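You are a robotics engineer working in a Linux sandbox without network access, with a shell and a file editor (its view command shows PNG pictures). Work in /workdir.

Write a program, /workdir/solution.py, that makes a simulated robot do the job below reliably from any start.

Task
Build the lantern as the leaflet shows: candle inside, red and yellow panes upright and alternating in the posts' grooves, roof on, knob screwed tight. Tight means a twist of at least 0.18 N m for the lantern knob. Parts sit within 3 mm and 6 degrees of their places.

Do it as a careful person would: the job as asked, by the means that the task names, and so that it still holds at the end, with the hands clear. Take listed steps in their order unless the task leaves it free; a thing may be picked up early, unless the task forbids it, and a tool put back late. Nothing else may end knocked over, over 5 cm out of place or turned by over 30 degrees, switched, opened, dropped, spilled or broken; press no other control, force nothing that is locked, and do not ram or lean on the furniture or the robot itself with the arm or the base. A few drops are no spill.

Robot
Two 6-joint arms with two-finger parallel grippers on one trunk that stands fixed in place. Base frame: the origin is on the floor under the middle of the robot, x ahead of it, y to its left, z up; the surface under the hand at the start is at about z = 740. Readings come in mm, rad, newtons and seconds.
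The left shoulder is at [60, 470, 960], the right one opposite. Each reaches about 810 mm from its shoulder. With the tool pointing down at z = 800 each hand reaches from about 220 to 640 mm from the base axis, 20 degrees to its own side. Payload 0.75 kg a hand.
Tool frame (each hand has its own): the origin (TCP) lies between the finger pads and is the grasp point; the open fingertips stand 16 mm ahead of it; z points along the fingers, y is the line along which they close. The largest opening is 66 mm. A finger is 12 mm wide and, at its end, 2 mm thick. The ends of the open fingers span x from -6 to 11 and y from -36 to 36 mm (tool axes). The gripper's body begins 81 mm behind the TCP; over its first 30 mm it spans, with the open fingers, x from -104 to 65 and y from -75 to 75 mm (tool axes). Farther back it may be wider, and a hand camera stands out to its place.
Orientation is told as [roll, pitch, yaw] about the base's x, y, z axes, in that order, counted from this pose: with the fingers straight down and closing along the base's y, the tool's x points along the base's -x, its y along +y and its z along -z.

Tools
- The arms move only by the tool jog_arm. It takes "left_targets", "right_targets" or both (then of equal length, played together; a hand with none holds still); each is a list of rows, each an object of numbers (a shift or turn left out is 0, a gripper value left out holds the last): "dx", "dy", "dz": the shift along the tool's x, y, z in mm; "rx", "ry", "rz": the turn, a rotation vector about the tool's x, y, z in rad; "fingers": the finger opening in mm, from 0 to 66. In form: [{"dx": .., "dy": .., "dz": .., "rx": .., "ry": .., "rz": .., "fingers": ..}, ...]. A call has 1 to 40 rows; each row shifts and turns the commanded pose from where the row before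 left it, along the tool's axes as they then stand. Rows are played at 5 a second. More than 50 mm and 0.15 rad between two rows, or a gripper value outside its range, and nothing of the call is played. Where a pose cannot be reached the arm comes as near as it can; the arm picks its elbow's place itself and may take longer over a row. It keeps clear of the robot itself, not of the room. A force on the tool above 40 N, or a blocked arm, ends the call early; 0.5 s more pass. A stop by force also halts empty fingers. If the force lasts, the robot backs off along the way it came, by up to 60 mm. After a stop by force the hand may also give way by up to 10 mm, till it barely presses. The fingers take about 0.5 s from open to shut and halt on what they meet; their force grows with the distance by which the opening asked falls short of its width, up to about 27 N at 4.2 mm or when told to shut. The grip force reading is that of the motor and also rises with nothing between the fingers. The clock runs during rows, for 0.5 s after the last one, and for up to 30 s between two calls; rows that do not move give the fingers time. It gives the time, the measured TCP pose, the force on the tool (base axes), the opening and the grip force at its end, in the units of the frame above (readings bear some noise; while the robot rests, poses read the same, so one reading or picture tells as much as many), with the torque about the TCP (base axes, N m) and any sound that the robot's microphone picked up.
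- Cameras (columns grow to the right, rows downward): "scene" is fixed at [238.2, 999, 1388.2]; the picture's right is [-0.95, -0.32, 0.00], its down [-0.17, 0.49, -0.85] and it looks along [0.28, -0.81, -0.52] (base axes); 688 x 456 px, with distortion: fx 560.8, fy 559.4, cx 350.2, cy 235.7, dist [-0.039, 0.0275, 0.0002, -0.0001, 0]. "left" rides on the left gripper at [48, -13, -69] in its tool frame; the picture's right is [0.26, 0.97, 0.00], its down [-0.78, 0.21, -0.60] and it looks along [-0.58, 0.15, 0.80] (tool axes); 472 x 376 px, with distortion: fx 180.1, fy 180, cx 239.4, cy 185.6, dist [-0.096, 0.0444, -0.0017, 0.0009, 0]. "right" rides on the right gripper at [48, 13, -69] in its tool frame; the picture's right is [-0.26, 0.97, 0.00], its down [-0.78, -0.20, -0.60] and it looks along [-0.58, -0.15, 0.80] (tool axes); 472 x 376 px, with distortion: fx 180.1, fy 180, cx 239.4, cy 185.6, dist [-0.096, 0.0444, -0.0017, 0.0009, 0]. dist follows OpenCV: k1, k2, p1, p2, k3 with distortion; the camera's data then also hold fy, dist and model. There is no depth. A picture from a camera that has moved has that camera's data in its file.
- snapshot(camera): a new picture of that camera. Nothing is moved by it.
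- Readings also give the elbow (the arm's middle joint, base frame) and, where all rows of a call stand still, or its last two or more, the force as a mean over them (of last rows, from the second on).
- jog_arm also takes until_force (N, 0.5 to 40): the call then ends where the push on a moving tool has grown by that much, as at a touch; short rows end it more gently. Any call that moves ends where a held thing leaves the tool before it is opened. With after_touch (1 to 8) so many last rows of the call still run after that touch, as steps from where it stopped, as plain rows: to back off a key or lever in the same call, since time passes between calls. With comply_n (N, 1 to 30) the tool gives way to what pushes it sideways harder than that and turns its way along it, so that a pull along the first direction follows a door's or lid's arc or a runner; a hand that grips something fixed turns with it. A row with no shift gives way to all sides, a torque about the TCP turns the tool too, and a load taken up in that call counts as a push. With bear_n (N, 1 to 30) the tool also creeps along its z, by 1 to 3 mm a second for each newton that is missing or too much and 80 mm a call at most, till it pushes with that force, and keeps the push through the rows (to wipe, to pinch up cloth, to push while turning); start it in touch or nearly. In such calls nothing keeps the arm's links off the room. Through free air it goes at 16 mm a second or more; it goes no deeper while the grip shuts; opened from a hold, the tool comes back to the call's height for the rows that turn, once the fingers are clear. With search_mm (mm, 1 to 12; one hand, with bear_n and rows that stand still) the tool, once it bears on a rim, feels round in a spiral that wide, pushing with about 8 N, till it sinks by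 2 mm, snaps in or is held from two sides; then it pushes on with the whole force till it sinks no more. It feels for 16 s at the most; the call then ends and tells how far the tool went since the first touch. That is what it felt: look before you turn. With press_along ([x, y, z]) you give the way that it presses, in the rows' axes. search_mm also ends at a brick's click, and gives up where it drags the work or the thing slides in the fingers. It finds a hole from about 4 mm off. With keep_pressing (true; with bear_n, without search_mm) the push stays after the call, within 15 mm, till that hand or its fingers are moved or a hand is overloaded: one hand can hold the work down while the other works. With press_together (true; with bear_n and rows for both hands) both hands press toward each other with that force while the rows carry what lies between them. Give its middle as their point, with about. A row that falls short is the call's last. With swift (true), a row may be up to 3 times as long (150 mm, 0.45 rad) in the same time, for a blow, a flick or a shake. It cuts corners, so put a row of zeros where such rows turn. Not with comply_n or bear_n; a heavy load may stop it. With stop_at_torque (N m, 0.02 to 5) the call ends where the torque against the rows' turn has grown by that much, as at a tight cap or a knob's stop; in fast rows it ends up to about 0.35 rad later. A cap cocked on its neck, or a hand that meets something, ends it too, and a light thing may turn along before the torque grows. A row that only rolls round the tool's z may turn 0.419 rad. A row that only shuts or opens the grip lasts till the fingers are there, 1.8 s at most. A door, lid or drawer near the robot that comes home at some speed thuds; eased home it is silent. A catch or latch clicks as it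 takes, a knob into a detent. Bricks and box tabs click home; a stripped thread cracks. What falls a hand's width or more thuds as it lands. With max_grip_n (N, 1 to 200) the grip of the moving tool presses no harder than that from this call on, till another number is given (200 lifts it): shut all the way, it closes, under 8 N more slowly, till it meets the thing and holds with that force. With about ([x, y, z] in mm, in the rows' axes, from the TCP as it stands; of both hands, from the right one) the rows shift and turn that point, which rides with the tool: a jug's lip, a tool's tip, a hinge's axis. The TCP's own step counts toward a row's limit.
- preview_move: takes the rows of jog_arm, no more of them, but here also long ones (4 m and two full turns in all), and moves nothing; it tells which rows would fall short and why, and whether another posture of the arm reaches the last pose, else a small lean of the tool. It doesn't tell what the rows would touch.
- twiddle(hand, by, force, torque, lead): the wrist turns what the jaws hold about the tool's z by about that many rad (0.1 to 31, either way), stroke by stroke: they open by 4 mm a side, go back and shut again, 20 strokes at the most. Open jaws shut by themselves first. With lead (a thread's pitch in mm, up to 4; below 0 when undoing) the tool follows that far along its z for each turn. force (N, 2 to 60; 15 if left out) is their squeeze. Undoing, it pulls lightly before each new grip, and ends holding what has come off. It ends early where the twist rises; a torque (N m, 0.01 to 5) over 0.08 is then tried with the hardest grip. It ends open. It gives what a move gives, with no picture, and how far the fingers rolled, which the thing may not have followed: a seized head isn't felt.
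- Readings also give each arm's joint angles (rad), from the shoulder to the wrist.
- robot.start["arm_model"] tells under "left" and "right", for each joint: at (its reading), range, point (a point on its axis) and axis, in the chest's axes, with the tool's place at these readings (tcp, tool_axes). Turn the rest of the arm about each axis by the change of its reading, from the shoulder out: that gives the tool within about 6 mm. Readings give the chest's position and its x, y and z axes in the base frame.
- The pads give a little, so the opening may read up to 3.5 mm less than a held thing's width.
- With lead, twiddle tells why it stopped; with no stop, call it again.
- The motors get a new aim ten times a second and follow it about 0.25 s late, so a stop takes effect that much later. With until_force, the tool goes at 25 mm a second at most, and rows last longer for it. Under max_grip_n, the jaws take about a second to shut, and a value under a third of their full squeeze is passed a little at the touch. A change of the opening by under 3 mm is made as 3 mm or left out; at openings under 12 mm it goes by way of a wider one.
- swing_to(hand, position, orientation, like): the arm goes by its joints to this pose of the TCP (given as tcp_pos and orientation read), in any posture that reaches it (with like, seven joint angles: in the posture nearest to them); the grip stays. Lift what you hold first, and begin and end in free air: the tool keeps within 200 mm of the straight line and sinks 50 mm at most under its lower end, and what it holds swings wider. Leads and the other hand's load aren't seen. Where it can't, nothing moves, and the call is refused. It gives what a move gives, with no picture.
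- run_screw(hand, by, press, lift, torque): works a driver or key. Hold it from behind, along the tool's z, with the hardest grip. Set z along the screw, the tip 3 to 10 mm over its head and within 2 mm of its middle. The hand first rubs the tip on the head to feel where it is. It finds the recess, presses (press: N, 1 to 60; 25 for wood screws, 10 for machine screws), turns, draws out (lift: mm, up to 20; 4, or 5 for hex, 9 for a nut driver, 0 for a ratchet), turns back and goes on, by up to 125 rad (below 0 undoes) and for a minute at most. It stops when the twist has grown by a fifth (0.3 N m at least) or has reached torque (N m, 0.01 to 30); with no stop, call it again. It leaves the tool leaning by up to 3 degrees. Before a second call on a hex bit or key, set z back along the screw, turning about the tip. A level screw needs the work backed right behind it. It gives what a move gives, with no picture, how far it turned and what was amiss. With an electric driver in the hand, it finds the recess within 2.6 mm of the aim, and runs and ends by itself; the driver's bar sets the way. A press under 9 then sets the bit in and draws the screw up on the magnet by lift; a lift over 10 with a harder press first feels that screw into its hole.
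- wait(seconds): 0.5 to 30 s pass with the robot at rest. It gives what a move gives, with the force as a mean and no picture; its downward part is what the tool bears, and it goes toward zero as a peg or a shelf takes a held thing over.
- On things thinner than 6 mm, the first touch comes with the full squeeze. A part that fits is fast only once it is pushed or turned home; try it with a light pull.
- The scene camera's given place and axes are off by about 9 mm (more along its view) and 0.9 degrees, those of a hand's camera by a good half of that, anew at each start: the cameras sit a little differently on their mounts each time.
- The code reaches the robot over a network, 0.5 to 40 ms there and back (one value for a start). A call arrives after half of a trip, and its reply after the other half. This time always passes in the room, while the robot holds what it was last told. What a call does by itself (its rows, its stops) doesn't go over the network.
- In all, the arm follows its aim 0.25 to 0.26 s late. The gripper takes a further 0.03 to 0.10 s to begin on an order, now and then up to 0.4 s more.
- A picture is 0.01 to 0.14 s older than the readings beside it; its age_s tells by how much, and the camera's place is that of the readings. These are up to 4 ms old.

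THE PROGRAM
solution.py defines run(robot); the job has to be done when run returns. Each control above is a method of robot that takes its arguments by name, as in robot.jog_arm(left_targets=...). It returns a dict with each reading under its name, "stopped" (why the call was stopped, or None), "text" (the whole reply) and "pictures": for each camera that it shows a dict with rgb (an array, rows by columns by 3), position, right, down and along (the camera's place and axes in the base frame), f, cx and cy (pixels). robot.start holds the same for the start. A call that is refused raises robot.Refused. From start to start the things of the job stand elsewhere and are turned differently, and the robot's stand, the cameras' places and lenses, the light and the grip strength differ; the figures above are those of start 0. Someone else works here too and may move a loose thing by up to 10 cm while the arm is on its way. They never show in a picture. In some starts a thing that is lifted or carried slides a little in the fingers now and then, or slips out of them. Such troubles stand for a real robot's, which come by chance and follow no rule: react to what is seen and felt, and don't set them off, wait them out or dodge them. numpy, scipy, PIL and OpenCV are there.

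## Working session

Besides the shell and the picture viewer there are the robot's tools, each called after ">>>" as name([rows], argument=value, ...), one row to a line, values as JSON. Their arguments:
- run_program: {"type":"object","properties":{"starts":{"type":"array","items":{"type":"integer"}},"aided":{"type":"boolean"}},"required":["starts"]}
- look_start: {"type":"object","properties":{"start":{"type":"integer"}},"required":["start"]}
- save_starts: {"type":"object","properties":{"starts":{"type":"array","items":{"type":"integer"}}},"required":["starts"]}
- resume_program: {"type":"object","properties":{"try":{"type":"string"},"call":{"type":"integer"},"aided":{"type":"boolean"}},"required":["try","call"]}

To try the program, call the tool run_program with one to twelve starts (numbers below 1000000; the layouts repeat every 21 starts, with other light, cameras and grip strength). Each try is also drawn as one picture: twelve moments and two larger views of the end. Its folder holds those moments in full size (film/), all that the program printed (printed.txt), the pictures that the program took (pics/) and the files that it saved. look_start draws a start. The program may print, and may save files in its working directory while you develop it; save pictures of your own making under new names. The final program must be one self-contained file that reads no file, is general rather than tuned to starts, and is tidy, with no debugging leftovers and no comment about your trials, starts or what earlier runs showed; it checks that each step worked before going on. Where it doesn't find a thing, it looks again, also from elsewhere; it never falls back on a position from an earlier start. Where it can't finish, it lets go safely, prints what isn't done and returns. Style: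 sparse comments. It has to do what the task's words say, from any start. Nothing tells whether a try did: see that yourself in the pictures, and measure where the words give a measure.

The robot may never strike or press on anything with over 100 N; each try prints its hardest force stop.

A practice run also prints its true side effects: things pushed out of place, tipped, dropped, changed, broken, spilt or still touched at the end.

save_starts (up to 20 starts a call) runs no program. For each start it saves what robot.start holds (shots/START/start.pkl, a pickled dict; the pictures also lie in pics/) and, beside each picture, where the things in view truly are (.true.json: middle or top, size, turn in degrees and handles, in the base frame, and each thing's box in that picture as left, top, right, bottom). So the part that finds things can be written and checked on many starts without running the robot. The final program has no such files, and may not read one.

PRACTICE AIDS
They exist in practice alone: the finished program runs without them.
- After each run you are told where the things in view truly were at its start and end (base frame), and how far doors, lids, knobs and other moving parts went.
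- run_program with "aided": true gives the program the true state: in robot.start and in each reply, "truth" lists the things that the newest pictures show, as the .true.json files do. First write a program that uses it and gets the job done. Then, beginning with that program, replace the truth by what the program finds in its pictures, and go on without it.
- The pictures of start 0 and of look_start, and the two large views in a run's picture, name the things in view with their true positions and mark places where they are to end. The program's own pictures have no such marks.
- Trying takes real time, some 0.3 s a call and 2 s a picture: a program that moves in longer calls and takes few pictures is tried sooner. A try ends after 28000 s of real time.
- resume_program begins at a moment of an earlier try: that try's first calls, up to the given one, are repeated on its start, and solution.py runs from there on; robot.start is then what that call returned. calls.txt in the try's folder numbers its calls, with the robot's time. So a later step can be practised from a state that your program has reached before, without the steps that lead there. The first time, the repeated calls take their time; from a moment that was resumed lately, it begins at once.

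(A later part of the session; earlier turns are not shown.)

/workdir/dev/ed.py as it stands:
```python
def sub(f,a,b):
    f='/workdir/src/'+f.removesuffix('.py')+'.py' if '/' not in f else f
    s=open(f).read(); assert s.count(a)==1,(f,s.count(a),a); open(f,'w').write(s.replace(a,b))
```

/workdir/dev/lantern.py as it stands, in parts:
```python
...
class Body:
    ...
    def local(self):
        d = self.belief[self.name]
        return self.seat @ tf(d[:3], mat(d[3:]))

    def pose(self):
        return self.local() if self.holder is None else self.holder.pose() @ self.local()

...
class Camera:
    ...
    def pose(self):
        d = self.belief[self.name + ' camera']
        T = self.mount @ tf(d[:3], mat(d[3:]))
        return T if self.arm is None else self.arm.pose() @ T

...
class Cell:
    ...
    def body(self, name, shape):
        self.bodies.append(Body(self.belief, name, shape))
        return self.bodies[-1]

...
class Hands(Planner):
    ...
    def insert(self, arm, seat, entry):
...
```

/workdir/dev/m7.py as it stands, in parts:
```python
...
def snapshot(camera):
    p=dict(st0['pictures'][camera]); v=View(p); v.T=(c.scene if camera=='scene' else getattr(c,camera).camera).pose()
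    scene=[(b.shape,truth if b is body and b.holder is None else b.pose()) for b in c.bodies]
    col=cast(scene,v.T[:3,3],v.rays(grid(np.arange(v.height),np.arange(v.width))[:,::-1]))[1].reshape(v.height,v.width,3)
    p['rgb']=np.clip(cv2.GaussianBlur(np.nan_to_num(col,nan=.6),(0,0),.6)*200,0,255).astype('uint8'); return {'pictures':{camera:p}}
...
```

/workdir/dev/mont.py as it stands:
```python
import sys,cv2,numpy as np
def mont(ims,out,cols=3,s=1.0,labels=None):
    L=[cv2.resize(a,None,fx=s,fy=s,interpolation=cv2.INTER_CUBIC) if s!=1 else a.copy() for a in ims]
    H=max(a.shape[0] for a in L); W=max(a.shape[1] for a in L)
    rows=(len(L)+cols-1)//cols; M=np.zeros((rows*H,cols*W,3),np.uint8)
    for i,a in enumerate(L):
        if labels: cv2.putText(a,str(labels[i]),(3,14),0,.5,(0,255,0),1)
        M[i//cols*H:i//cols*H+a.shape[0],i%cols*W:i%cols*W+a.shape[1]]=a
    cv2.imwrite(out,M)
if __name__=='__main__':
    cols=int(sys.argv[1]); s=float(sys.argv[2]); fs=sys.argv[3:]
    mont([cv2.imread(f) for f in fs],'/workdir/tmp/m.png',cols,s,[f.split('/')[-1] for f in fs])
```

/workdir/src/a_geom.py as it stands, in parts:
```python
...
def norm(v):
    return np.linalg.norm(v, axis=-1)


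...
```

View /workdir/runs/046_start55/film.png

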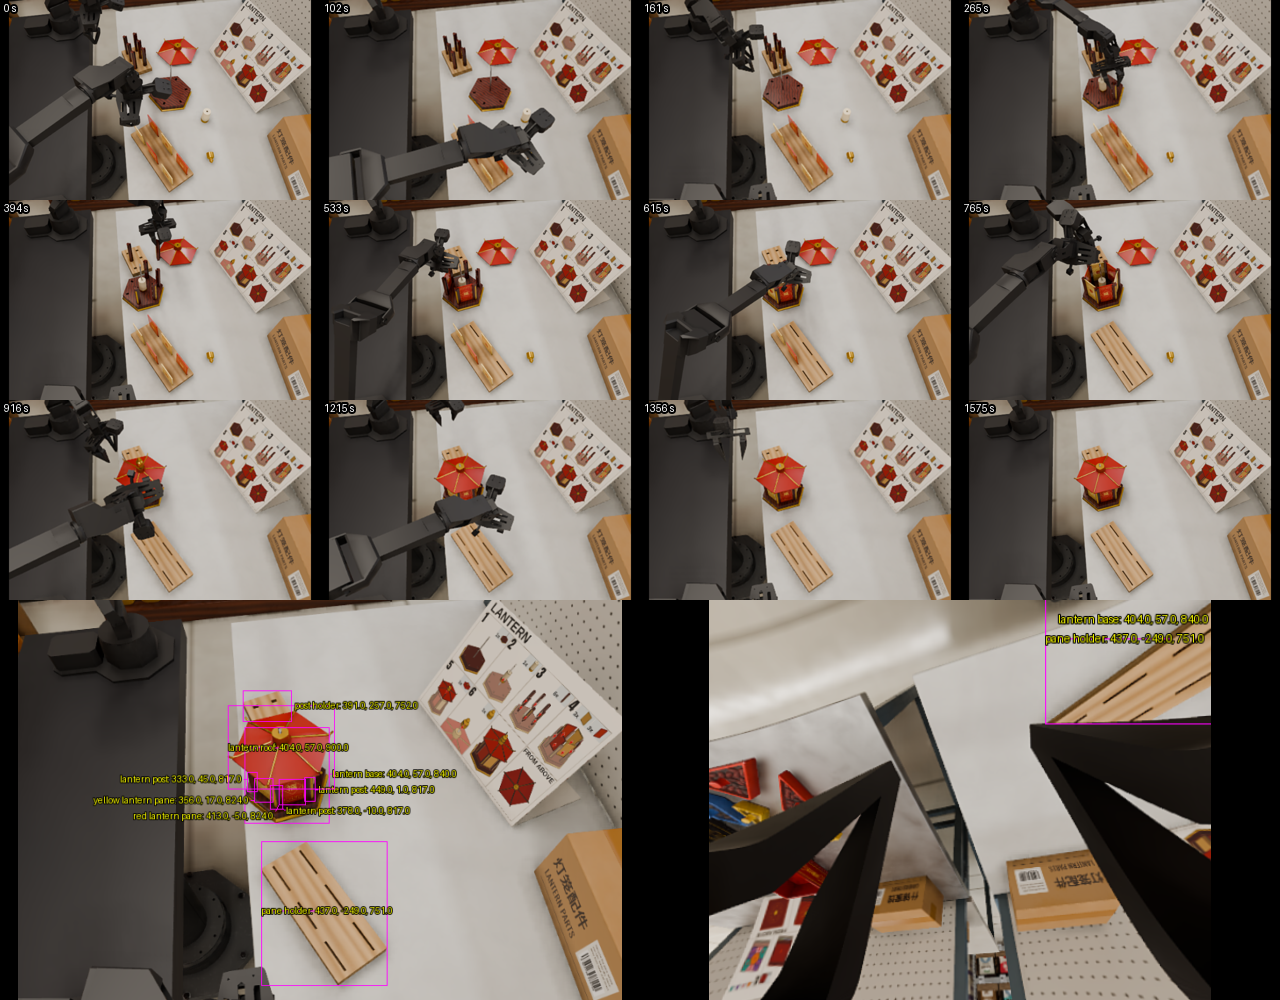

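```bash
cd /workdir && for f in $(grep -l "held thing left" runs/*/out.txt); do echo "== $f"; awk '/^fetch/{a=$0} /shut n=/{s=$0} /held thing left/{print a " |" s " |" substr($0,1,52); getline; print "     " substr($0,1,130)}' $f; done; sed -n 405,432p runs/046_start55/calls.txt | tr '\n' ';'; ls runs/046_start55/pics/*.png | xargs -n1 basename | awk -F_ '$1>440 && $1<480' | tr '\n' ' '
```

```text
== runs/026_start4/out.txt
fetch base 0.6 l-30 [419. 144. 740.] |   shut n=55 t=171 err=[ 2.5 -1.3  1.1] w=5.6 |   STOP 59 jog_arm stopped in row 6 (left hand): the
       TROUBLE 59 the base is not where it was @place_base/shift/set_down/move/moved
== runs/027_start10/out.txt
fetch candle 10.4 r-25>l72 [460. 260. 769.] |   shut n=92 t=208 err=[-0.3 -0.3  1.1] w=31.1 |   STOP 94 jog_arm stopped in row 5 (left hand): the
       TROUBLE 94 the right arm was stopped: stopped in row 5 (left hand): the held thing left the tool; the commanded pose is now the 
== runs/027_start7/out.txt
fetch post 0 0.3 l0 [376. 205. 769.] |   shut n=164 t=369 err=[-0.4 -0.8  0.5] w=17.1 |   STOP 166 jog_arm stopped in row 33 (left hand): t
       TROUBLE 166 the post 0 is not where it was @mount_post/fit/insert/push_home/inspect/go/moved
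== runs/028_start12/out.txt
fetch roof 0.4 l15 [458. 194. 872.] |   shut n=438 t=933 err=[-1.2  0.9 -1.3] w=33.1 |   STOP 439 jog_arm stopped in row 6 (left hand): th
       TROUBLE 439 the roof is not where it was @mount_roof/fit/fetch/move/moved
== runs/030_start3/out.txt
fetch knob 7.5 r110>l0 [433. 189. 934.] |   shut n=484 t=968 err=[1.  0.4 1.5] w=28.1 |   STOP 572 jog_arm stopped in row 14 (left hand): t
         sight ['knob'] 1.0 [0.35]
== runs/031_start13/out.txt
fetch pane 5 4.8 r-90>l0 [344.  81. 769.] |   shut n=337 t=719 err=[-0.6 -0.3 -0.5] w=60.6 |   STOP 339 jog_arm stopped in row 11 (right hand): 
       TROUBLE 339 the pane 5 is not where it was @mount_pane/fit/fetch/fetch/go/moved
== runs/032_start31/out.txt
fetch knob 17.2 l60>r180>l0 [494. 263. 934.] |   shut n=494 t=1000 err=[-3.1 -1.7 -1.8] w=27.6 |   STOP 585 jog_arm stopped in row 11 (left hand): t
         sight ['knob'] 1.0 [0.12]
== runs/032_start37/out.txt
fetch roof 0.4 l15 [496. 176. 872.] |   shut n=442 t=944 err=[-1.6  0.3 -0.6] w=33.6 |   STOP 444 jog_arm stopped in row 9 (left hand): th
       TROUBLE 444 the roof is not where it was @mount_roof/fit/insert/push_home/go/moved
== runs/033_start22/out.txt
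fetch roof 0.0 l0 [450. 197. 872.] |   shut n=404 t=832 err=[-0.3  0.3  1.3] w=33.0 |   STOP 405 jog_arm stopped in row 6 (left hand): th
       TROUBLE 405 the roof is not where it was @mount_roof/fit/fetch/move/moved
== runs/033_start33/out.txt
fetch candle 10.9 r-54>l60 [459. 197. 769.] |   shut n=69 t=166 err=[-4.9  1.2  0.7] w=30.8 |   STOP 71 jog_arm stopped in row 9 (right hand): th
       TROUBLE 71 the candle is not where it was @mount_candle/mount/fit/fetch/go/moved
== runs/037_start48/out.txt
fetch roof 1.3 l30 [473. 604. 872.] |   shut n=525 t=1080 err=[-1.2 -1.1 -0.3] w=33.1 |   STOP 527 jog_arm stopped in row 6 (left hand): th
       TROUBLE 527 the roof is not where it was @mount_roof/fit/insert/push_home/go/moved
fetch knob 8.9 r110>l0 [473. 604. 934.] |   shut n=575 t=1161 err=[-1.5  0.8 -1. ] w=27.8 |   STOP 577 jog_arm stopped in row 15 (right hand): 
       TROUBLE 577 the knob is not where it was @mount_knob/mount/fit/fetch/go/moved
== runs/037_start49/out.txt
fetch knob 6.7 r-128>l0 [372. 129. 934.] |   shut n=476 t=986 err=[0.8 0.7 0.2] w=28.1 |   STOP 478 jog_arm stopped in row 9 (right hand): t
       TROUBLE 478 the knob is not where it was @mount_knob/mount/fit/fetch/go/moved
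== runs/043_start69/out.txt
fetch knob 8.9 r110>l0 [485. 605. 934.] |   shut n=483 t=1106 err=[ 1.5 -0.4  0.1] w=27.7 |   STOP 484 jog_arm stopped in row 6 (right hand): t
       TROUBLE 484 the knob is not where it was @mount_knob/mount/fit/fetch/move/moved
== runs/043_start70/out.txt
fetch pane 4 0.6 l-12 [414. 174. 769.] |   shut n=390 t=912 err=[ 0.7 -0.1 -1.2] w=2.1 |   STOP 617 jog_arm stopped in row 10 (left hand): t
       TROUBLE 617 the pane 4 is not where it was @mount_pane/fit/insert/push_home/inspect/go/moved
== runs/043_start93/out.txt
fetch knob 10.0 r110>l0 [536. 421. 934.] |   shut n=551 t=1226 err=[ 0.5 -0.   0.5] w=27.7 |   STOP 645 jog_arm stopped in row 6 (left hand): th
         sight ['knob'] 1.0 [0.37]
405 864.9 s jog_arm;406 865.7 s jog_arm;407 866.4 s jog_arm;408 867.7 s jog_arm;409 869.4 s jog_arm;410 876.4 s jog_arm;411 876.4 s snapshot;412 881.8 s jog_arm;413 881.8 s snapshot;414 883.8 s jog_arm;415 883.8 s snapshot;416 885.8 s jog_arm;417 886.6 s jog_arm;418 887.9 s jog_arm;419 889.0 s jog_arm;420 890.9 s jog_arm;421 894.2 s jog_arm;422 894.2 s snapshot;423 896.4 s jog_arm;424 896.4 s snapshot;425 898.8 s jog_arm;426 900.9 s jog_arm;427 903.7 s jog_arm;428 905.2 s wait;429 906.5 s swing_to;430 910.6 s jog_arm;431 910.6 s snapshot;432 916.1 s jog_arm;445_right.png 447_left.png 449_left.png 456_left.png 458_left.png 465_left.png 468_left.png 470_left.png 472_left.png 474_left.png 476_left.png 478_right.png 
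```

```bash
cd /workdir && P=runs/046_start55/pics; python3 dev/mont.py 3 1 $P/445_right.png $P/447_left.png $P/449_left.png $P/456_left.png $P/458_left.png $P/465_left.png; for f in 456 458; do cut -c1-150 $P/${f}_left.json; echo; done
```

```text
{"position": [361.2, 84.6, 1046.5], "right": [0.5924, 0.8044, 0.0456], "down": [0.6362, -0.5018, 0.5861], "along": [0.4943, -0.3182, -0.809], "f": 180

{"position": [363.5, 84.4, 1032.7], "right": [0.5934, 0.8035, 0.0482], "down": [0.6326, -0.5025, 0.5893], "along": [0.4977, -0.3192, -0.8065], "f": 18
```

View /workdir/tmp/m.png

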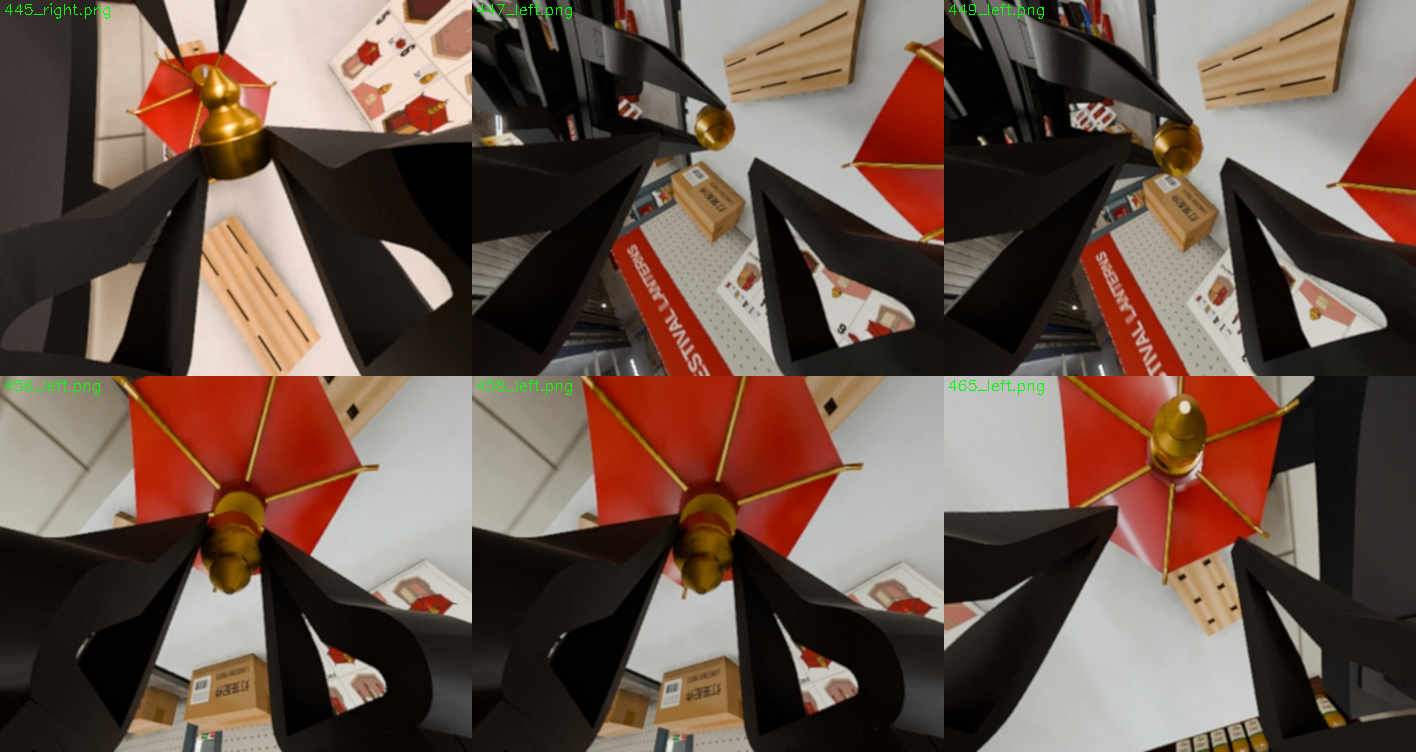

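```bash
cd /workdir && cat > dev/peek.py <<'EOF'
def run(robot):
    s = robot.start
    print(s['stopped'], [l for l in s['text'].splitlines() if not l.startswith(('right_', 'chest', 'left_elbow'))])
    r = robot.snapshot(camera='left')
    print([t for t in r.get('truth', []) if 'knob' in str(t) or 'base' in t['name']])
    robot.snapshot(camera='scene')
    raise SystemExit('probe only')
EOF
cp dev/peek.py solution.py
```

```text
(no output)
```

>>> resume_program(try="046_start55", call=427, aided=true)

```text
start 55: the program crashed; ended at 904 s after 2 calls; force stops 0; side effects: none; picture: runs/047_start55/film.png
truly, at the start (base frame, mm): lantern base middle [524.0, 31.0, 840.0], turned 178.0 degrees; battery candle middle [648.0, -121.0, 775.0], turned 68.0 degrees; lantern post middle [352.0, 303.0, 811.0], turned -165.0 degrees; lantern post middle [367.0, 250.0, 811.0], turned -165.0 degrees; lantern post middle [381.0, 197.0, 811.0], turned -165.0 degrees; lantern post middle [400.0, 317.0, 811.0], turned -165.0 degrees; lantern post middle [415.0, 263.0, 811.0], turned -165.0 degrees; lantern post middle [429.0, 210.0, 811.0], turned -165.0 degrees; yellow lantern pane middle [366.0, -179.0, 802.0], turned -64.0 degrees; red lantern pane middle [407.0, -263.0, 802.0], turned -64.0 degrees; yellow lantern pane middle [447.0, -347.0, 802.0], turned -64.0 degrees; red lantern pane middle [424.0, -152.0, 802.0], turned -64.0 degrees; yellow lantern pane middle [464.0, -236.0, 802.0], turned -64.0 degrees; red lantern pane middle [505.0, -319.0, 802.0], turned -64.0 degrees; lantern roof middle [606.0, 289.0, 768.0], turned 180.0 degrees; lantern knob middle [625.0, -295.0, 754.0], turned -94.0 degrees
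truly, at the end (base frame, mm): lantern base middle [404.0, 57.0, 840.0], turned 129.0 degrees; lantern post middle [378.0, -10.0, 817.0], turned -112.0 degrees; lantern post middle [333.0, 45.0, 817.0], turned -171.0 degrees; lantern post middle [449.0, 1.0, 817.0], turned -51.0 degrees; yellow lantern pane middle [356.0, 17.0, 824.0], turned -51.0 degrees; red lantern pane middle [413.0, -5.0, 824.0], turned 9.0 degrees; lantern roof middle [404.0, 57.0, 900.0], turned 129.0 degrees; lantern knob middle [404.0, 57.0, 954.0], turned -130.0 degrees; post holder middle [391.0, 257.0, 752.0], turned -75.0 degrees; pane holder middle [437.0, -249.0, 751.0], turned -64.0 degrees
stopped in row 8 (left hand): the held thing left the tool; the commanded pose is now the measured one ['time: 903.7', 'left_tcp_pos: [387.7, 47.6, 951.6]', 'left_orientation: [0.037, -0.023, 0.566]', 'left_wrist_force: [-7.4, 9.3, -2.8]', 'left_moment: [-0.05, -0.02, 0.01]', 'left_grip_width: 0.0', 'left_grip_force: 22.5', 'left_joint angles: [0.92, 0.714, 0.0, 0.846, -0.024, 1.616, 1.484]', "left joints allow a turn about the tool's z of: [4.538, -1.571]", 'stopped in row 8 (left hand): the held thing left the tool; the commanded pose is now the measured one']
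[{'name': 'lantern base', 'centre': [404.0, 57.0, 840.0], 'size': [200.0, 173.0, 200.0], 'yaw': 129.0, 'tilt': 0, 'foot_top_z': [740.0, 940.0]}, {'name': 'lantern knob', 'centre': [404.0, 57.0, 954.0], 'size': [29.0, 29.0, 40.0], 'yaw': -130.0, 'tilt': 0, 'foot_top_z': [934.0, 974.0]}]
probe only
```

```bash
cd /workdir && cp dev/fallback_046.py solution.py; sed -n 118,300p src/f_find.py
```

```text
        parts = [(view, outline, twist_slopes(view, M, outline.X, pivot)) for outline, M in outlines if len(outline) > 3]
        if parts:
            spread = np.diag([shift, shift, 150 * lean, lean, lean, spin]) ** 2
            fits.append((sum(len(outline) for _, outline, _ in parts), *search(parts, spread, .4 if lean else .15)))
    points, scores, _ = zip(*fits)
    d = max(fits, key=lambda fit: fit[0] * fit[1])[2]
    return np.average(scores, weights=points), tf(pivot + [*d[:2], 0], rz(d[5])) @ tf(-pivot) @ T


class Lookout(Cell):
    def scene_without(self, body):
        return [(b.shape, b.pose()) for b in self.placed() if body not in (b, b.root())]

    def spot(self, views, body, near=None, radius=150, shunned=(), lean=0.0):
        """The (score, pose) at which a thing, with all that it bears, shows best on the table."""
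        scene, found = self.scene_without(body), [(0.0, None, body.shape)]
        for view in views:
            self.take_in(view, [])
        allowed = np.minimum(*(norm(MAP - arm.shoulder[:2]) for arm in self.arms)) < 830
        allowed &= self.floor_gaps(MAP, [body]) > 0
        if self.span is not None:
            allowed &= self.within_bounds(MAP)
        for place in shunned:
            allowed &= norm(MAP - place[:2]) > 25
        if near is not None:
            allowed &= norm(MAP - near[:2]) < radius
        usual = CANDLE if body is self.candle else body.shape
        for shape, colour, rests in [(usual, *sign) for sign in SIGNS[usual]] + AFTER_A_FALL.get(usual, []) * body.tumbled:
            group = [(shape, np.eye(4))] + [(b.shape, b.local()) for b in self.bodies if b.holder is body]
            for strength, poses in guesses(views, shape, colour, rests, scene, allowed):
                X = apply(poses[0], shape.points)
                best = sorted(views, key=lambda v: -v.sees(v.project(X)).mean() * v.f[0] / norm(X[0] - v.T[:3, 3]))[:3]
                tries = sorted((align(best, group, T, scene, 5 + shape.radius / 20, .12, lean) for T in poses), key=first)
                for _, T in tries[-3 if shape is KNOB else -2:]:
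                    score, T = align(best, group, T, scene, 3.5, .06, lean)
                    score *= gold_share(best, T, scene) ** 3 if shape is KNOB and score > .3 else 1
                    score *= self.floor_gaps(apply(T, shape.middle)[:2], [body]) > 0
                    found.append((score * (1 if body is self.candle else min(strength / .5, 1) ** .5), T, shape))
        print('    spot', body.name, ' '.join(f'{s:.2f}@{T[:2, 3].round()}' for s, T, _ in sorted(found[1:], key=first)[::-1][:3])) if not lean else None  #dev
        score, T, body.shape = max(found, key=first)
        if body is self.base and len(group) > 1 and score:
            score, T = max((align(views[-1:], group, T @ spin, scene, 2, .02, 0) for spin in turns(6)), key=first)
        return score, T

    def pin(self, view, body, T, shift):
        """Takes T for the place of a thing if the picture bears it out."""
        body.put(None, T)
        body.loosen([shift, shift, 0, 0, 0, .08], tf(body.middle()))
        self.take_in(view, [b for b in self.placed() if b is body or b.holder is body is not self.pane_rack])
        fit, points = self.showing(body)
        body.missing = fit < .5 or points < 12
        return not body.missing

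    def glance(self, point, body=None, close=False):
        """Looks at a point from a place where nothing is in the way; each call for it takes another one."""
        options = []
        for arm in self.arms:
            poses = tf(point) @ GLANCES
            postures = arm.solve(poses)
            costs = (strain(postures) + norm(GLANCES[:, :3, 3]) / (25 if close else 100) + np.abs(postures - arm.q).max(1) / 3
                     + 3 * (self.held(arm) is not None) + np.where(poses[:, 2, 3] > TABLE_Z + (50 if close else 220), 0, np.inf))
            for place in self.tried:
                costs += 3 * (norm((poses @ arm.camera.mount)[:, :3, 3] - place) < 90)
            options += [(costs[k], arm, poses[k], postures[k]) for k in np.flatnonzero(costs < np.inf)]
        spaces, best = {arm: Space(self, arm, alone=True) for arm in self.arms}, (np.inf,)
        targets = point + grid(*[(-15, 15)] * 2, (0,))
        for cost, arm, T, q in sorted(options, key=first):
            if cost >= best[0]:
                break
            held, move = self.held(arm), T @ inv(arm.pose())
            if spaces[arm].gaps(arm.balls(q, T, arm.opening if held else 60, self.bulk(held, arm.pose()))).min() > 16:
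                scene = [(b.shape, move @ b.pose() if b.root() is held else b.pose())
                         for b in self.placed() if body not in (b, b.root())]
                eye = apply(move, arm.camera.pose()[:3, 3])
                best = min(best, (cost + 6 * (cast(scene, eye, targets - eye)[0] < .97).mean(), arm, T), key=first)
        if best[0] == np.inf:
            return self.look_around()
        _, arm, T = best
        self.tried.append((T @ arm.camera.mount)[:3, 3])
        self.go(arm, T, None if self.held(arm) else 60, level=self.held(arm) in (self.base, self.roof))
        return self.look(arm, [b for b in self.placed() if body not in (b, b.root())])

    def confirm(self, body):
        """Looks for a part at its seat from other places. If it is there but askew, it counts as loose again."""
        holder, seat, askew, self.tried = body.holder, body.seat, [], []
        for _ in range(4):
            view = self.glance(apply(body.pose(), body.shape.middle * 1.6), body)
            wedged = body in self.panes and holder is self.base and self.wedged(body, [view])
            body.put(holder, seat, SEATED * 6 + [0, 1, 3, 0, 0, 0])
            self.doubt(body)
            self.take_in(view)
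            print('    confirm', body.name, f'{body.fit:.2f}/{body.points}', self.belief[body.name][:3].round(1))  #dev
            if body.seen(.55, 20) and self.in_seat(body, seat) and not wedged:
                body.put(holder, seat, SEATED * (1 if holder is self.base else 2))
                body.missing = False
                return True
            askew += [body.pose()] if body.seen(.75, 30) or wedged else []
            if len(askew) > 1:
                body.put(None, askew[-1], SEATED * 5)
                body.missing = False
                return True
        return False

    def find(self, body, views=()):
        """Looks for a thing on the table, from more and more places, and checks each find from close by."""
        near = None if body.seat is None else body.middle()
        places = grid((380, 520, 660), np.arange(-540, 700, 200), (TABLE_Z,))
        if near is not None:
            near[2] = TABLE_Z
            places = [near, near, *sorted(places, key=lambda place: norm(place - near))[:8]]
        views, shunned, self.tried = list(views), [], []
        for place in [None] * 3 * bool(views) + list(places):
            if place is not None:
                views.append(self.glance(place, body))
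            score, T = self.spot(views, body, shunned=shunned)
            if score > .4:
                middle = apply(T, body.shape.middle)
                body.put(None, T)
                tried, self.tried = self.tried, []
                views.append(self.glance(middle, body, close=body.tumbled and body.shape.radius < 80))
                self.tried += tried
                score, T = self.spot(views[-1:], body, middle, 50)
                if score > .45 and self.pin(views[-1], body, T, 3):
                    return
                shunned.append(middle)
        raise Trouble(f'the {body.name} cannot be found')

    def redness(self, pane, views):
        X, seen = apply(pane.pose(), grid((-22, 0, 22), (0,), (30, 50, 75, 95))), []
        others = [(p.shape, p.pose()) for p in self.panes if p is not pane]
        for view in views:
            eye, uv = view.T[:3, 3], view.project(X)
            clear = view.sees(uv) & (cast(others, eye, X - eye)[0] > 1) & (np.abs(unit(X - eye) @ pane.pose()[:3, 1]) > .3)
            rgb = sample(view.img, uv)[clear]
            seen += list(1 - rgb[:, 1] / np.maximum(rgb[:, 0], .05))
        return np.median(seen) if len(seen) > 4 else .44

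    def tell_colours(self, views):
        """The three reddest panes are the red ones."""
        for _ in range(6):
            levels = np.array([self.redness(pane, views) for pane in self.panes])
            print('    redness', levels.round(2))  #dev
            if (levels > .5).sum() == 3 or (levels < .38).sum() == 3:
                break
            views.append(self.glance(self.pane_rack.middle() + 60 * UP))
        for rank, k in enumerate(np.argsort(levels)):
            self.panes[k].shape = PANES[YELLOW if rank < 3 else RED]

    def outlooks(self):
        views = []
        for arm in self.arms:
            self.park(self.other(arm))
            for x, y, z, heading, tilt in OUTLOOKS:
                self.go(arm, leaning((x, arm.side * y, z), arm.side * heading, tilt), 36)
                views.append(self.look(arm, [], fingers=True))
        self.park(self.right)
        return views + [self.look_around([])]

    def survey(self):
        """Finds all things, and with them the errors of the arms and cameras."""
        views, large = self.outlooks(), [self.base, self.post_rack, self.roof, self.pane_rack]
        for body in large:
            finds = sorted(((*self.spot([view], body, lean=.03), view) for view in views[:-1]), key=first)[::-1]
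            if not any(self.pin(view, body, T, 30) for score, T, view in finds[:3] if score > .3):
                body.seat = None
        counts = dict.fromkeys(large, 0)
        for view in sorted(views, key=lambda view: -len(view.outlines)):
            self.take_in(view, [b for b in self.placed() if b not in self.panes])
            for body in large:
                counts[body] += body.seen(.5, 30)
        print('    counts', list(counts.values()))  #dev
        for body in large:
            if counts[body] < 2:
                body.seat = None
        for body in [*large, self.knob, self.candle]:
            if body.seat is None:
                self.find(body, views)
        self.tell_colours(views)
        X = np.vstack([apply(b.pose(), b.shape.corners) for b in self.bodies])[:, :2]
        self.span = np.array([X.min(0), X.max(0)])
```

```bash
cd /workdir && for f in runs/03[2-7]*/out.txt runs/043*/out.txt; do awk -v f=$f '/^fetch/{k=($2=="knob")} k&&/^   (over|tried|home)/{match($0,/t=[0-9]+/); t=substr($0,RSTART+2,RLENGTH-2); match($0,/tip=\[[^]]*\]/); tip=substr($0,RSTART+4,RLENGTH-4); match($0,/Fz=[-0-9.]+/); fz=substr($0,RSTART+3,RLENGTH-3); gsub(/ +/," ",tip); if($1!="over") s=s " " substr($1,1,1) (t-p) tip fz; p=t} k&&/seated knob/{gsub(/ +/," "); s=s $0} /knob h=/&&!d{d=1; s=s " " $2} END{if(s) print substr(f,6,11), s}' $f; done | cut -c1-230
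```

```text
032_start26  t1[-0.4 -0.1 2.3]12.9 h1[-0.5 -0.2 2. ]16.4 seated knob [-1.1 0.4 -0.1] 0.60/99 h=7.8
032_start29  t2[ 0.3 -0.1 1.6]7.7 h1[ 0.5 -0.1 1.6]12.4 seated knob [-0.4 -0. 1.1] 0.73/96 h=7.0
032_start31  t2[ 0. -0.5 1.3]3.1 h1[ 0.4 -0.4 1.2]8.7 seated knob [-0.8 -0.5 2.8] 0.87/100 h=6.8
032_start35  t6[2.8 0.6 6.7]10.1 t2[-0.4 -0.9 2.9]8.4 h1[-0.1 -0.9 2.9]14.7 seated knob [ 0.8 -1.2 2.4] 0.81/103 h=7.7
032_start37  t6[-0.7 -0.7 6.3]5.4 t2[-0.8 -0. 1.3]9.0 h1[-0.7 0.2 1.3]8.1 seated knob [-1.6 -0.5 1.9] 0.84/103 h=7.4
032_start39  t6[-0.1 0.5 0.2]9.4 h1[-0. 0.5 0.2]11.4 seated knob [-2.1 -0.5 3. ] 0.80/104 h=7.5
033_start22  t2[-0.1 -0.5 2. ]9.2 h1[ 0.1 -0.4 1.7]13.1 seated knob [-1.2 -0.4 1.8] 0.81/104 h=6.8
033_start32  t6[ 0.1 -0.2 1.3]3.0 h1[0.7 0.2 1.4]7.1 seated knob [-0.8 -0.1 2.3] 0.82/101 h=7.1
033_start42  t2[-0.4 -0.4 2.7]11.4 h1[-0.1 -0.4 2.6]14.4 seated knob [-1.4 0.2 3.7] 0.82/103 h=8.4
033_start51  t6[ 1.3 -0.2 3.1]6.2 h1[1.2 0.2 3.1]8.6 h1[ 0.8 -0.3 -0.1]13.1 seated knob [-0.3 -0.1 1.3] 0.79/101 h=6.3
037_start40  t6[-0.4 -0. 5.2]1.2 t2[-0.4 -0.3 2. ]5.5 h1[-0.2 -0.6 2. ]5.7 seated knob [-1.3 -0.2 2.8] 0.79/98 h=8.0
037_start48  t6[4.1 0.6 6.6]16.4 t6[ 1.1 -0.8 2.6]14.0 h1[ 1.2 -0.8 2.5]17.9 seated knob [-1. -0.3 1.9] 0.78/105 h=7.2
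037_start49  t2[0.3 0.3 1.8]7.7 h1[0.4 0.2 1.5]11.8 seated knob [ 0. -0.1 0.9] 0.85/98 h=6.9
037_start50  t2[-0.1 -0.5 3. ]8.5 h1[-0.2 -0.6 1.8]15.0 seated knob [-1.5 -0.4 0.2] 0.69/86 h=7.4
037_start54  t2[-0.8 0.4 1.6]4.7 h1[-0.5 0.4 1.4]10.6 seated knob [-1.4 0.3 1.5] 0.88/99 h=7.6
037_start72  t2[-0.6 -0.4 2.1]5.5 h1[-0.2 -0.4 2. ]11.5 seated knob [0.8 0.9 1. ] 0.67/98 h=7.2
043_start46  t6[-1.2 -0. 4.6]-1.7 t1[-0.4 -0.2 1.9]12.0 h1[-0.6 -0.2 1.6]12.9 seated knob [ 0.4 0.2 -0. ] 0.81/103 h=8.7
043_start63  t6[ 3.3 -0.8 -0.1]-0.6 h1[ 3.3 -1.3 0.2]0.1 seated knob [-2.3 -0.2 3.3] 0.83/101 h=7.5
043_start69  t1[-0.3 -0.6 2.2]8.2 h1[ 0.2 -0.7 2.1]12.6 seated knob [-0.3 -1.6 5. ] 0.69/99 h=8.0
043_start76  t2[ 0.2 -0.2 2.1]4.4 h1[ 0.3 -0.1 1.5]8.3 seated knob [-0.5 -0.3 3. ] 0.77/100 h=7.1
043_start93  t2[-0.3 0.5 1.3]3.1 h1[-0.1 0.6 0.9]11.5 seated knob [-1.1 0.2 2.5] 0.82/96 h=7.5
```

```bash
cd /workdir && python3 - <<'EOF'
import sys; sys.path.insert(0,'dev')
from ed import sub
sub('h_skills','''            if norm(aside) > 8 or height > entry + 5:
                raise
            if not body.missing:''','''            if body.missing and norm([*aside, height]) < NEAR_HOME:
                body.home = self.base, seat
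            if norm(aside) > 8 or height > entry + 5:
                raise
            if not body.missing:''')
sub('h_skills','''(-1.5, 0), (0, 0)]
''','''(-1.5, 0), (0, 0)]
NEAR_HOME = 32
''')
sub('i_job','body.pose())[:3, 3]) < 30','body.pose())[:3, 3]) < NEAR_HOME')
sub('f_cell','''        return norm(body.local()[:3, 3] - seat[:3, 3]) < (2.6 if body is self.roof else 4)
''','''        off = (body.local() - seat)[:3, 3] * [1, 1, .4 if body is self.knob else 1]
        return norm(off) < (2.6 if body is self.roof else 4)
''')
EOF
grep -n "def norm" -A3 src/a_geom.py; sed -n 355,375p runs/046_start114/calls.txt | tr '\n' ';'
```

```text
103:def norm(v):
104-    return np.linalg.norm(v, axis=-1)
105-
106-
355 777.0 s snapshot;356 779.2 s jog_arm;357 781.1 s jog_arm;358 782.7 s jog_arm;359 787.0 s jog_arm;360 787.0 s snapshot;361 787.0 s snapshot;362 792.2 s jog_arm;363 792.2 s snapshot;364 795.0 s jog_arm;365 795.0 s snapshot;366 797.4 s jog_arm;367 799.3 s jog_arm;368 800.8 s jog_arm;369 802.3 s wait;370 802.3 s snapshot;371 810.9 s jog_arm;372 814.7 s jog_arm;373 814.7 s snapshot;374 814.8 s snapshot;375 820.2 s jog_arm;
```

View /workdir/runs/046_start114/film.png

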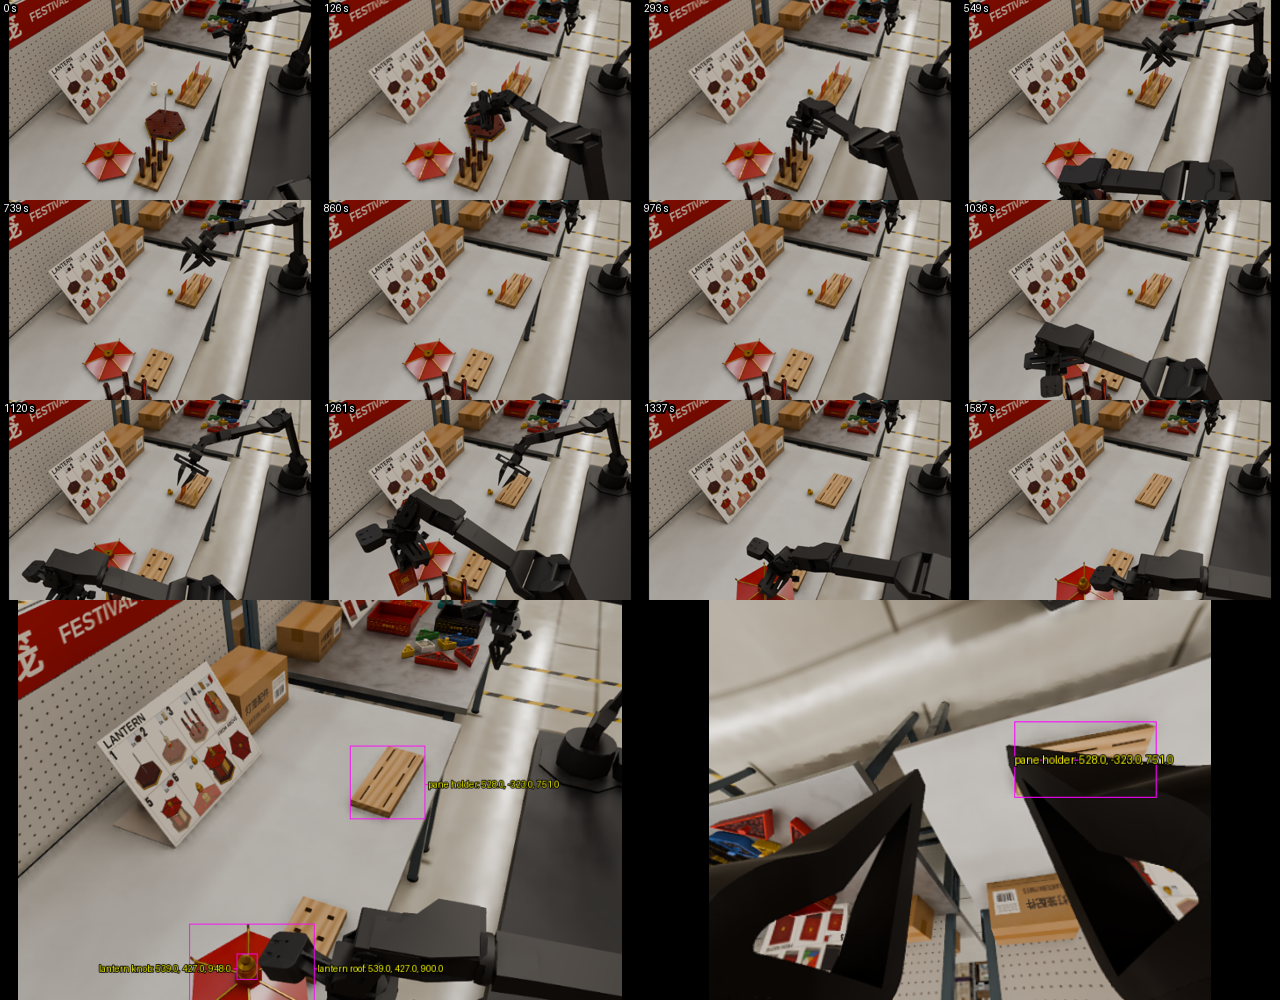

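```bash
cd /workdir && cat > dev/pic.py <<'EOF'
import sys,glob,os
run=sys.argv[1]
snaps=[l.split() for l in open(f'/workdir/runs/{run}/calls.txt') if 'snapshot' in l]
pics=sorted(p for p in glob.glob(f'/workdir/runs/{run}/pics/*.png') if not os.path.basename(p).startswith('000'))
pics.sort(key=lambda p:int(os.path.basename(p).split('_')[0]))
assert len(snaps)==len(pics),(len(snaps),len(pics))
a=[float(x) for x in sys.argv[2:]]
for s,p in zip(snaps,pics):
    if any(lo<=float(s[1])<=hi for lo,hi in zip(a[::2],a[1::2])): print(s[0],s[1],os.path.basename(p)[:-4],end='; ')
EOF
python3 dev/pic.py 046_start114 660 715 780 800 1020 1090
```

```text
298 669.7 329_right; 300 677.6 331_left; 302 679.3 333_left; 310 697.1 341_scene; 311 697.2 342_left; 313 701.7 344_left; 318 710.1 349_scene; 319 710.2 350_left; 321 714.1 352_left; 360 787.0 391_scene; 361 787.0 392_left; 363 792.2 394_left; 365 795.0 396_left; 482 1021.7 513_scene; 483 1021.7 514_left; 485 1026.7 516_left; 491 1036.0 522_scene; 493 1039.4 524_scene; 494 1039.4 525_left; 496 1044.7 527_left; 503 1057.2 534_left; 504 1058.4 535_scene; 506 1069.1 537_right; 508 1072.0 539_right; 515 1088.9 546_right; 
```

```bash
cd /workdir && P=runs/046_start114/pics; python3 dev/mont.py 3 1.3 $P/392_left.png $P/394_left.png $P/396_left.png $P/525_left.png $P/527_left.png $P/534_left.png
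```

```text
(no output)
```

View /workdir/tmp/m.png

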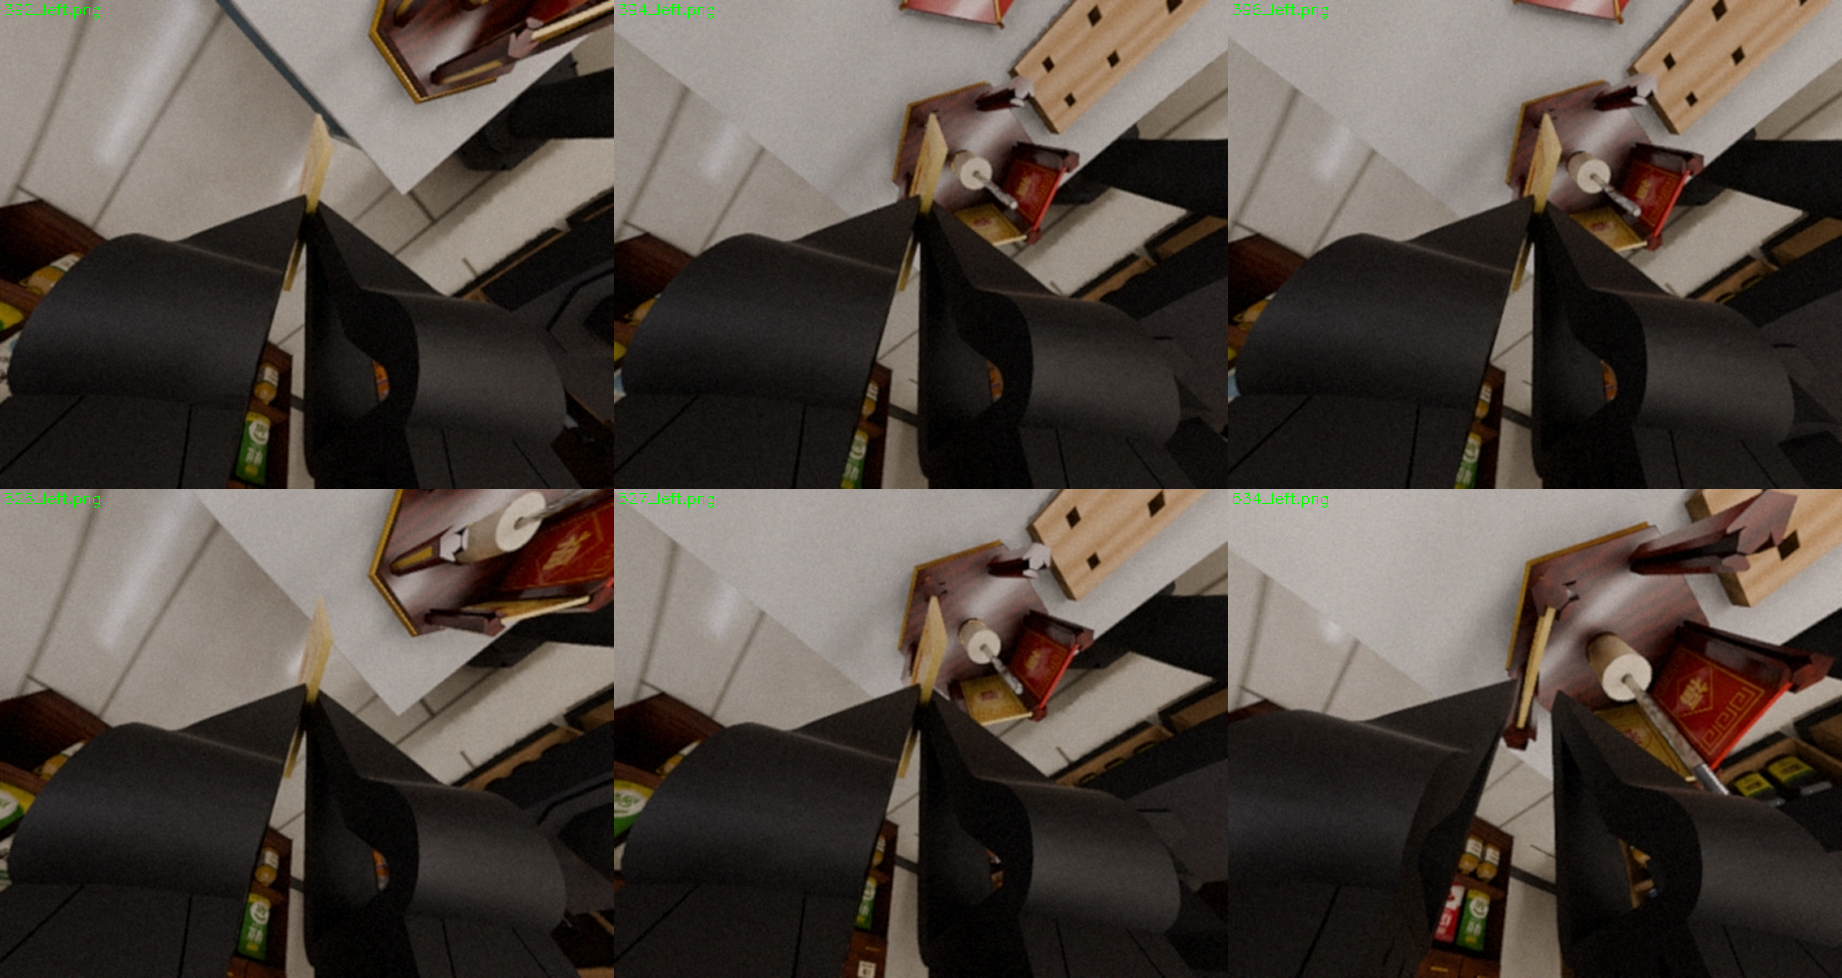

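```bash
cd /workdir && grep -n "class Body" -A22 src/c_vision.py && grep -n "def sees_past" -A10 src/c_vision.py && grep -n "def ground\|def on_table\|TABLE_Z" src/c_vision.py src/a_geom.py
```

```text
201:class Body:
202-    """A thing whose pose is that of its holder (None for the room), a seat on it and a small unknown rest."""
203-
204-    def __init__(self, belief, name, shape):
205-        self.belief, self.name, self.shape = belief, name, shape
206-        self.holder = self.seat = self.grasp = self.home = None
207-        self.fit, self.points, self.missing, self.tumbled, self.leans = 0.0, 0, False, False, []
208-
209-    def put(self, holder, seat, sigma=np.zeros(6)):
210-        self.holder, self.seat = holder, seat
211-        self.belief.reset(self.name, sigma)
212-
213-    def loosen(self, sigma, frame):
214-        """Adds doubt along and about the axes of a frame in the room."""
215-        F = inv(self.pose()) @ frame
216-        R = F[:3, :3]
217-        self.belief.loosen(self.name, sigma, np.block([[R, np.cross(F[:3, 3], R.T).T], [np.zeros((3, 3)), R]]))
218-
219-    def middle(self):
220-        return apply(self.pose(), self.shape.middle)
221-
222-    def root(self):
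223-        """The body that bears this one and is itself in a hand or on the table."""
72:    def sees_past(self, B, X):
73-        """Which points are in the picture and not in line with one of some balls."""
74-        to_balls = B[:, :3] - self.T[:3, 3]
75-        misses = norm(to_balls)[:, None] ** 2 - (to_balls @ unit(X - self.T[:3, 3]).T) ** 2
76-        return self.sees(self.project(X)) & (misses > (1.15 * B[:, 3:] + 6) ** 2).all(0)
77-
78-    def slopes(self, X):
79-        """Pixels per mm of shift along each room axis: points x 2 x 3."""
80-        return np.stack([self.project(X + d) - self.project(X - d) for d in np.eye(3) * .01], -1) * 50
81-
82-
src/a_geom.py:16:TABLE_Z = 740.0
src/a_geom.py:84:def flat(x, y, yaw, z=TABLE_Z):
```

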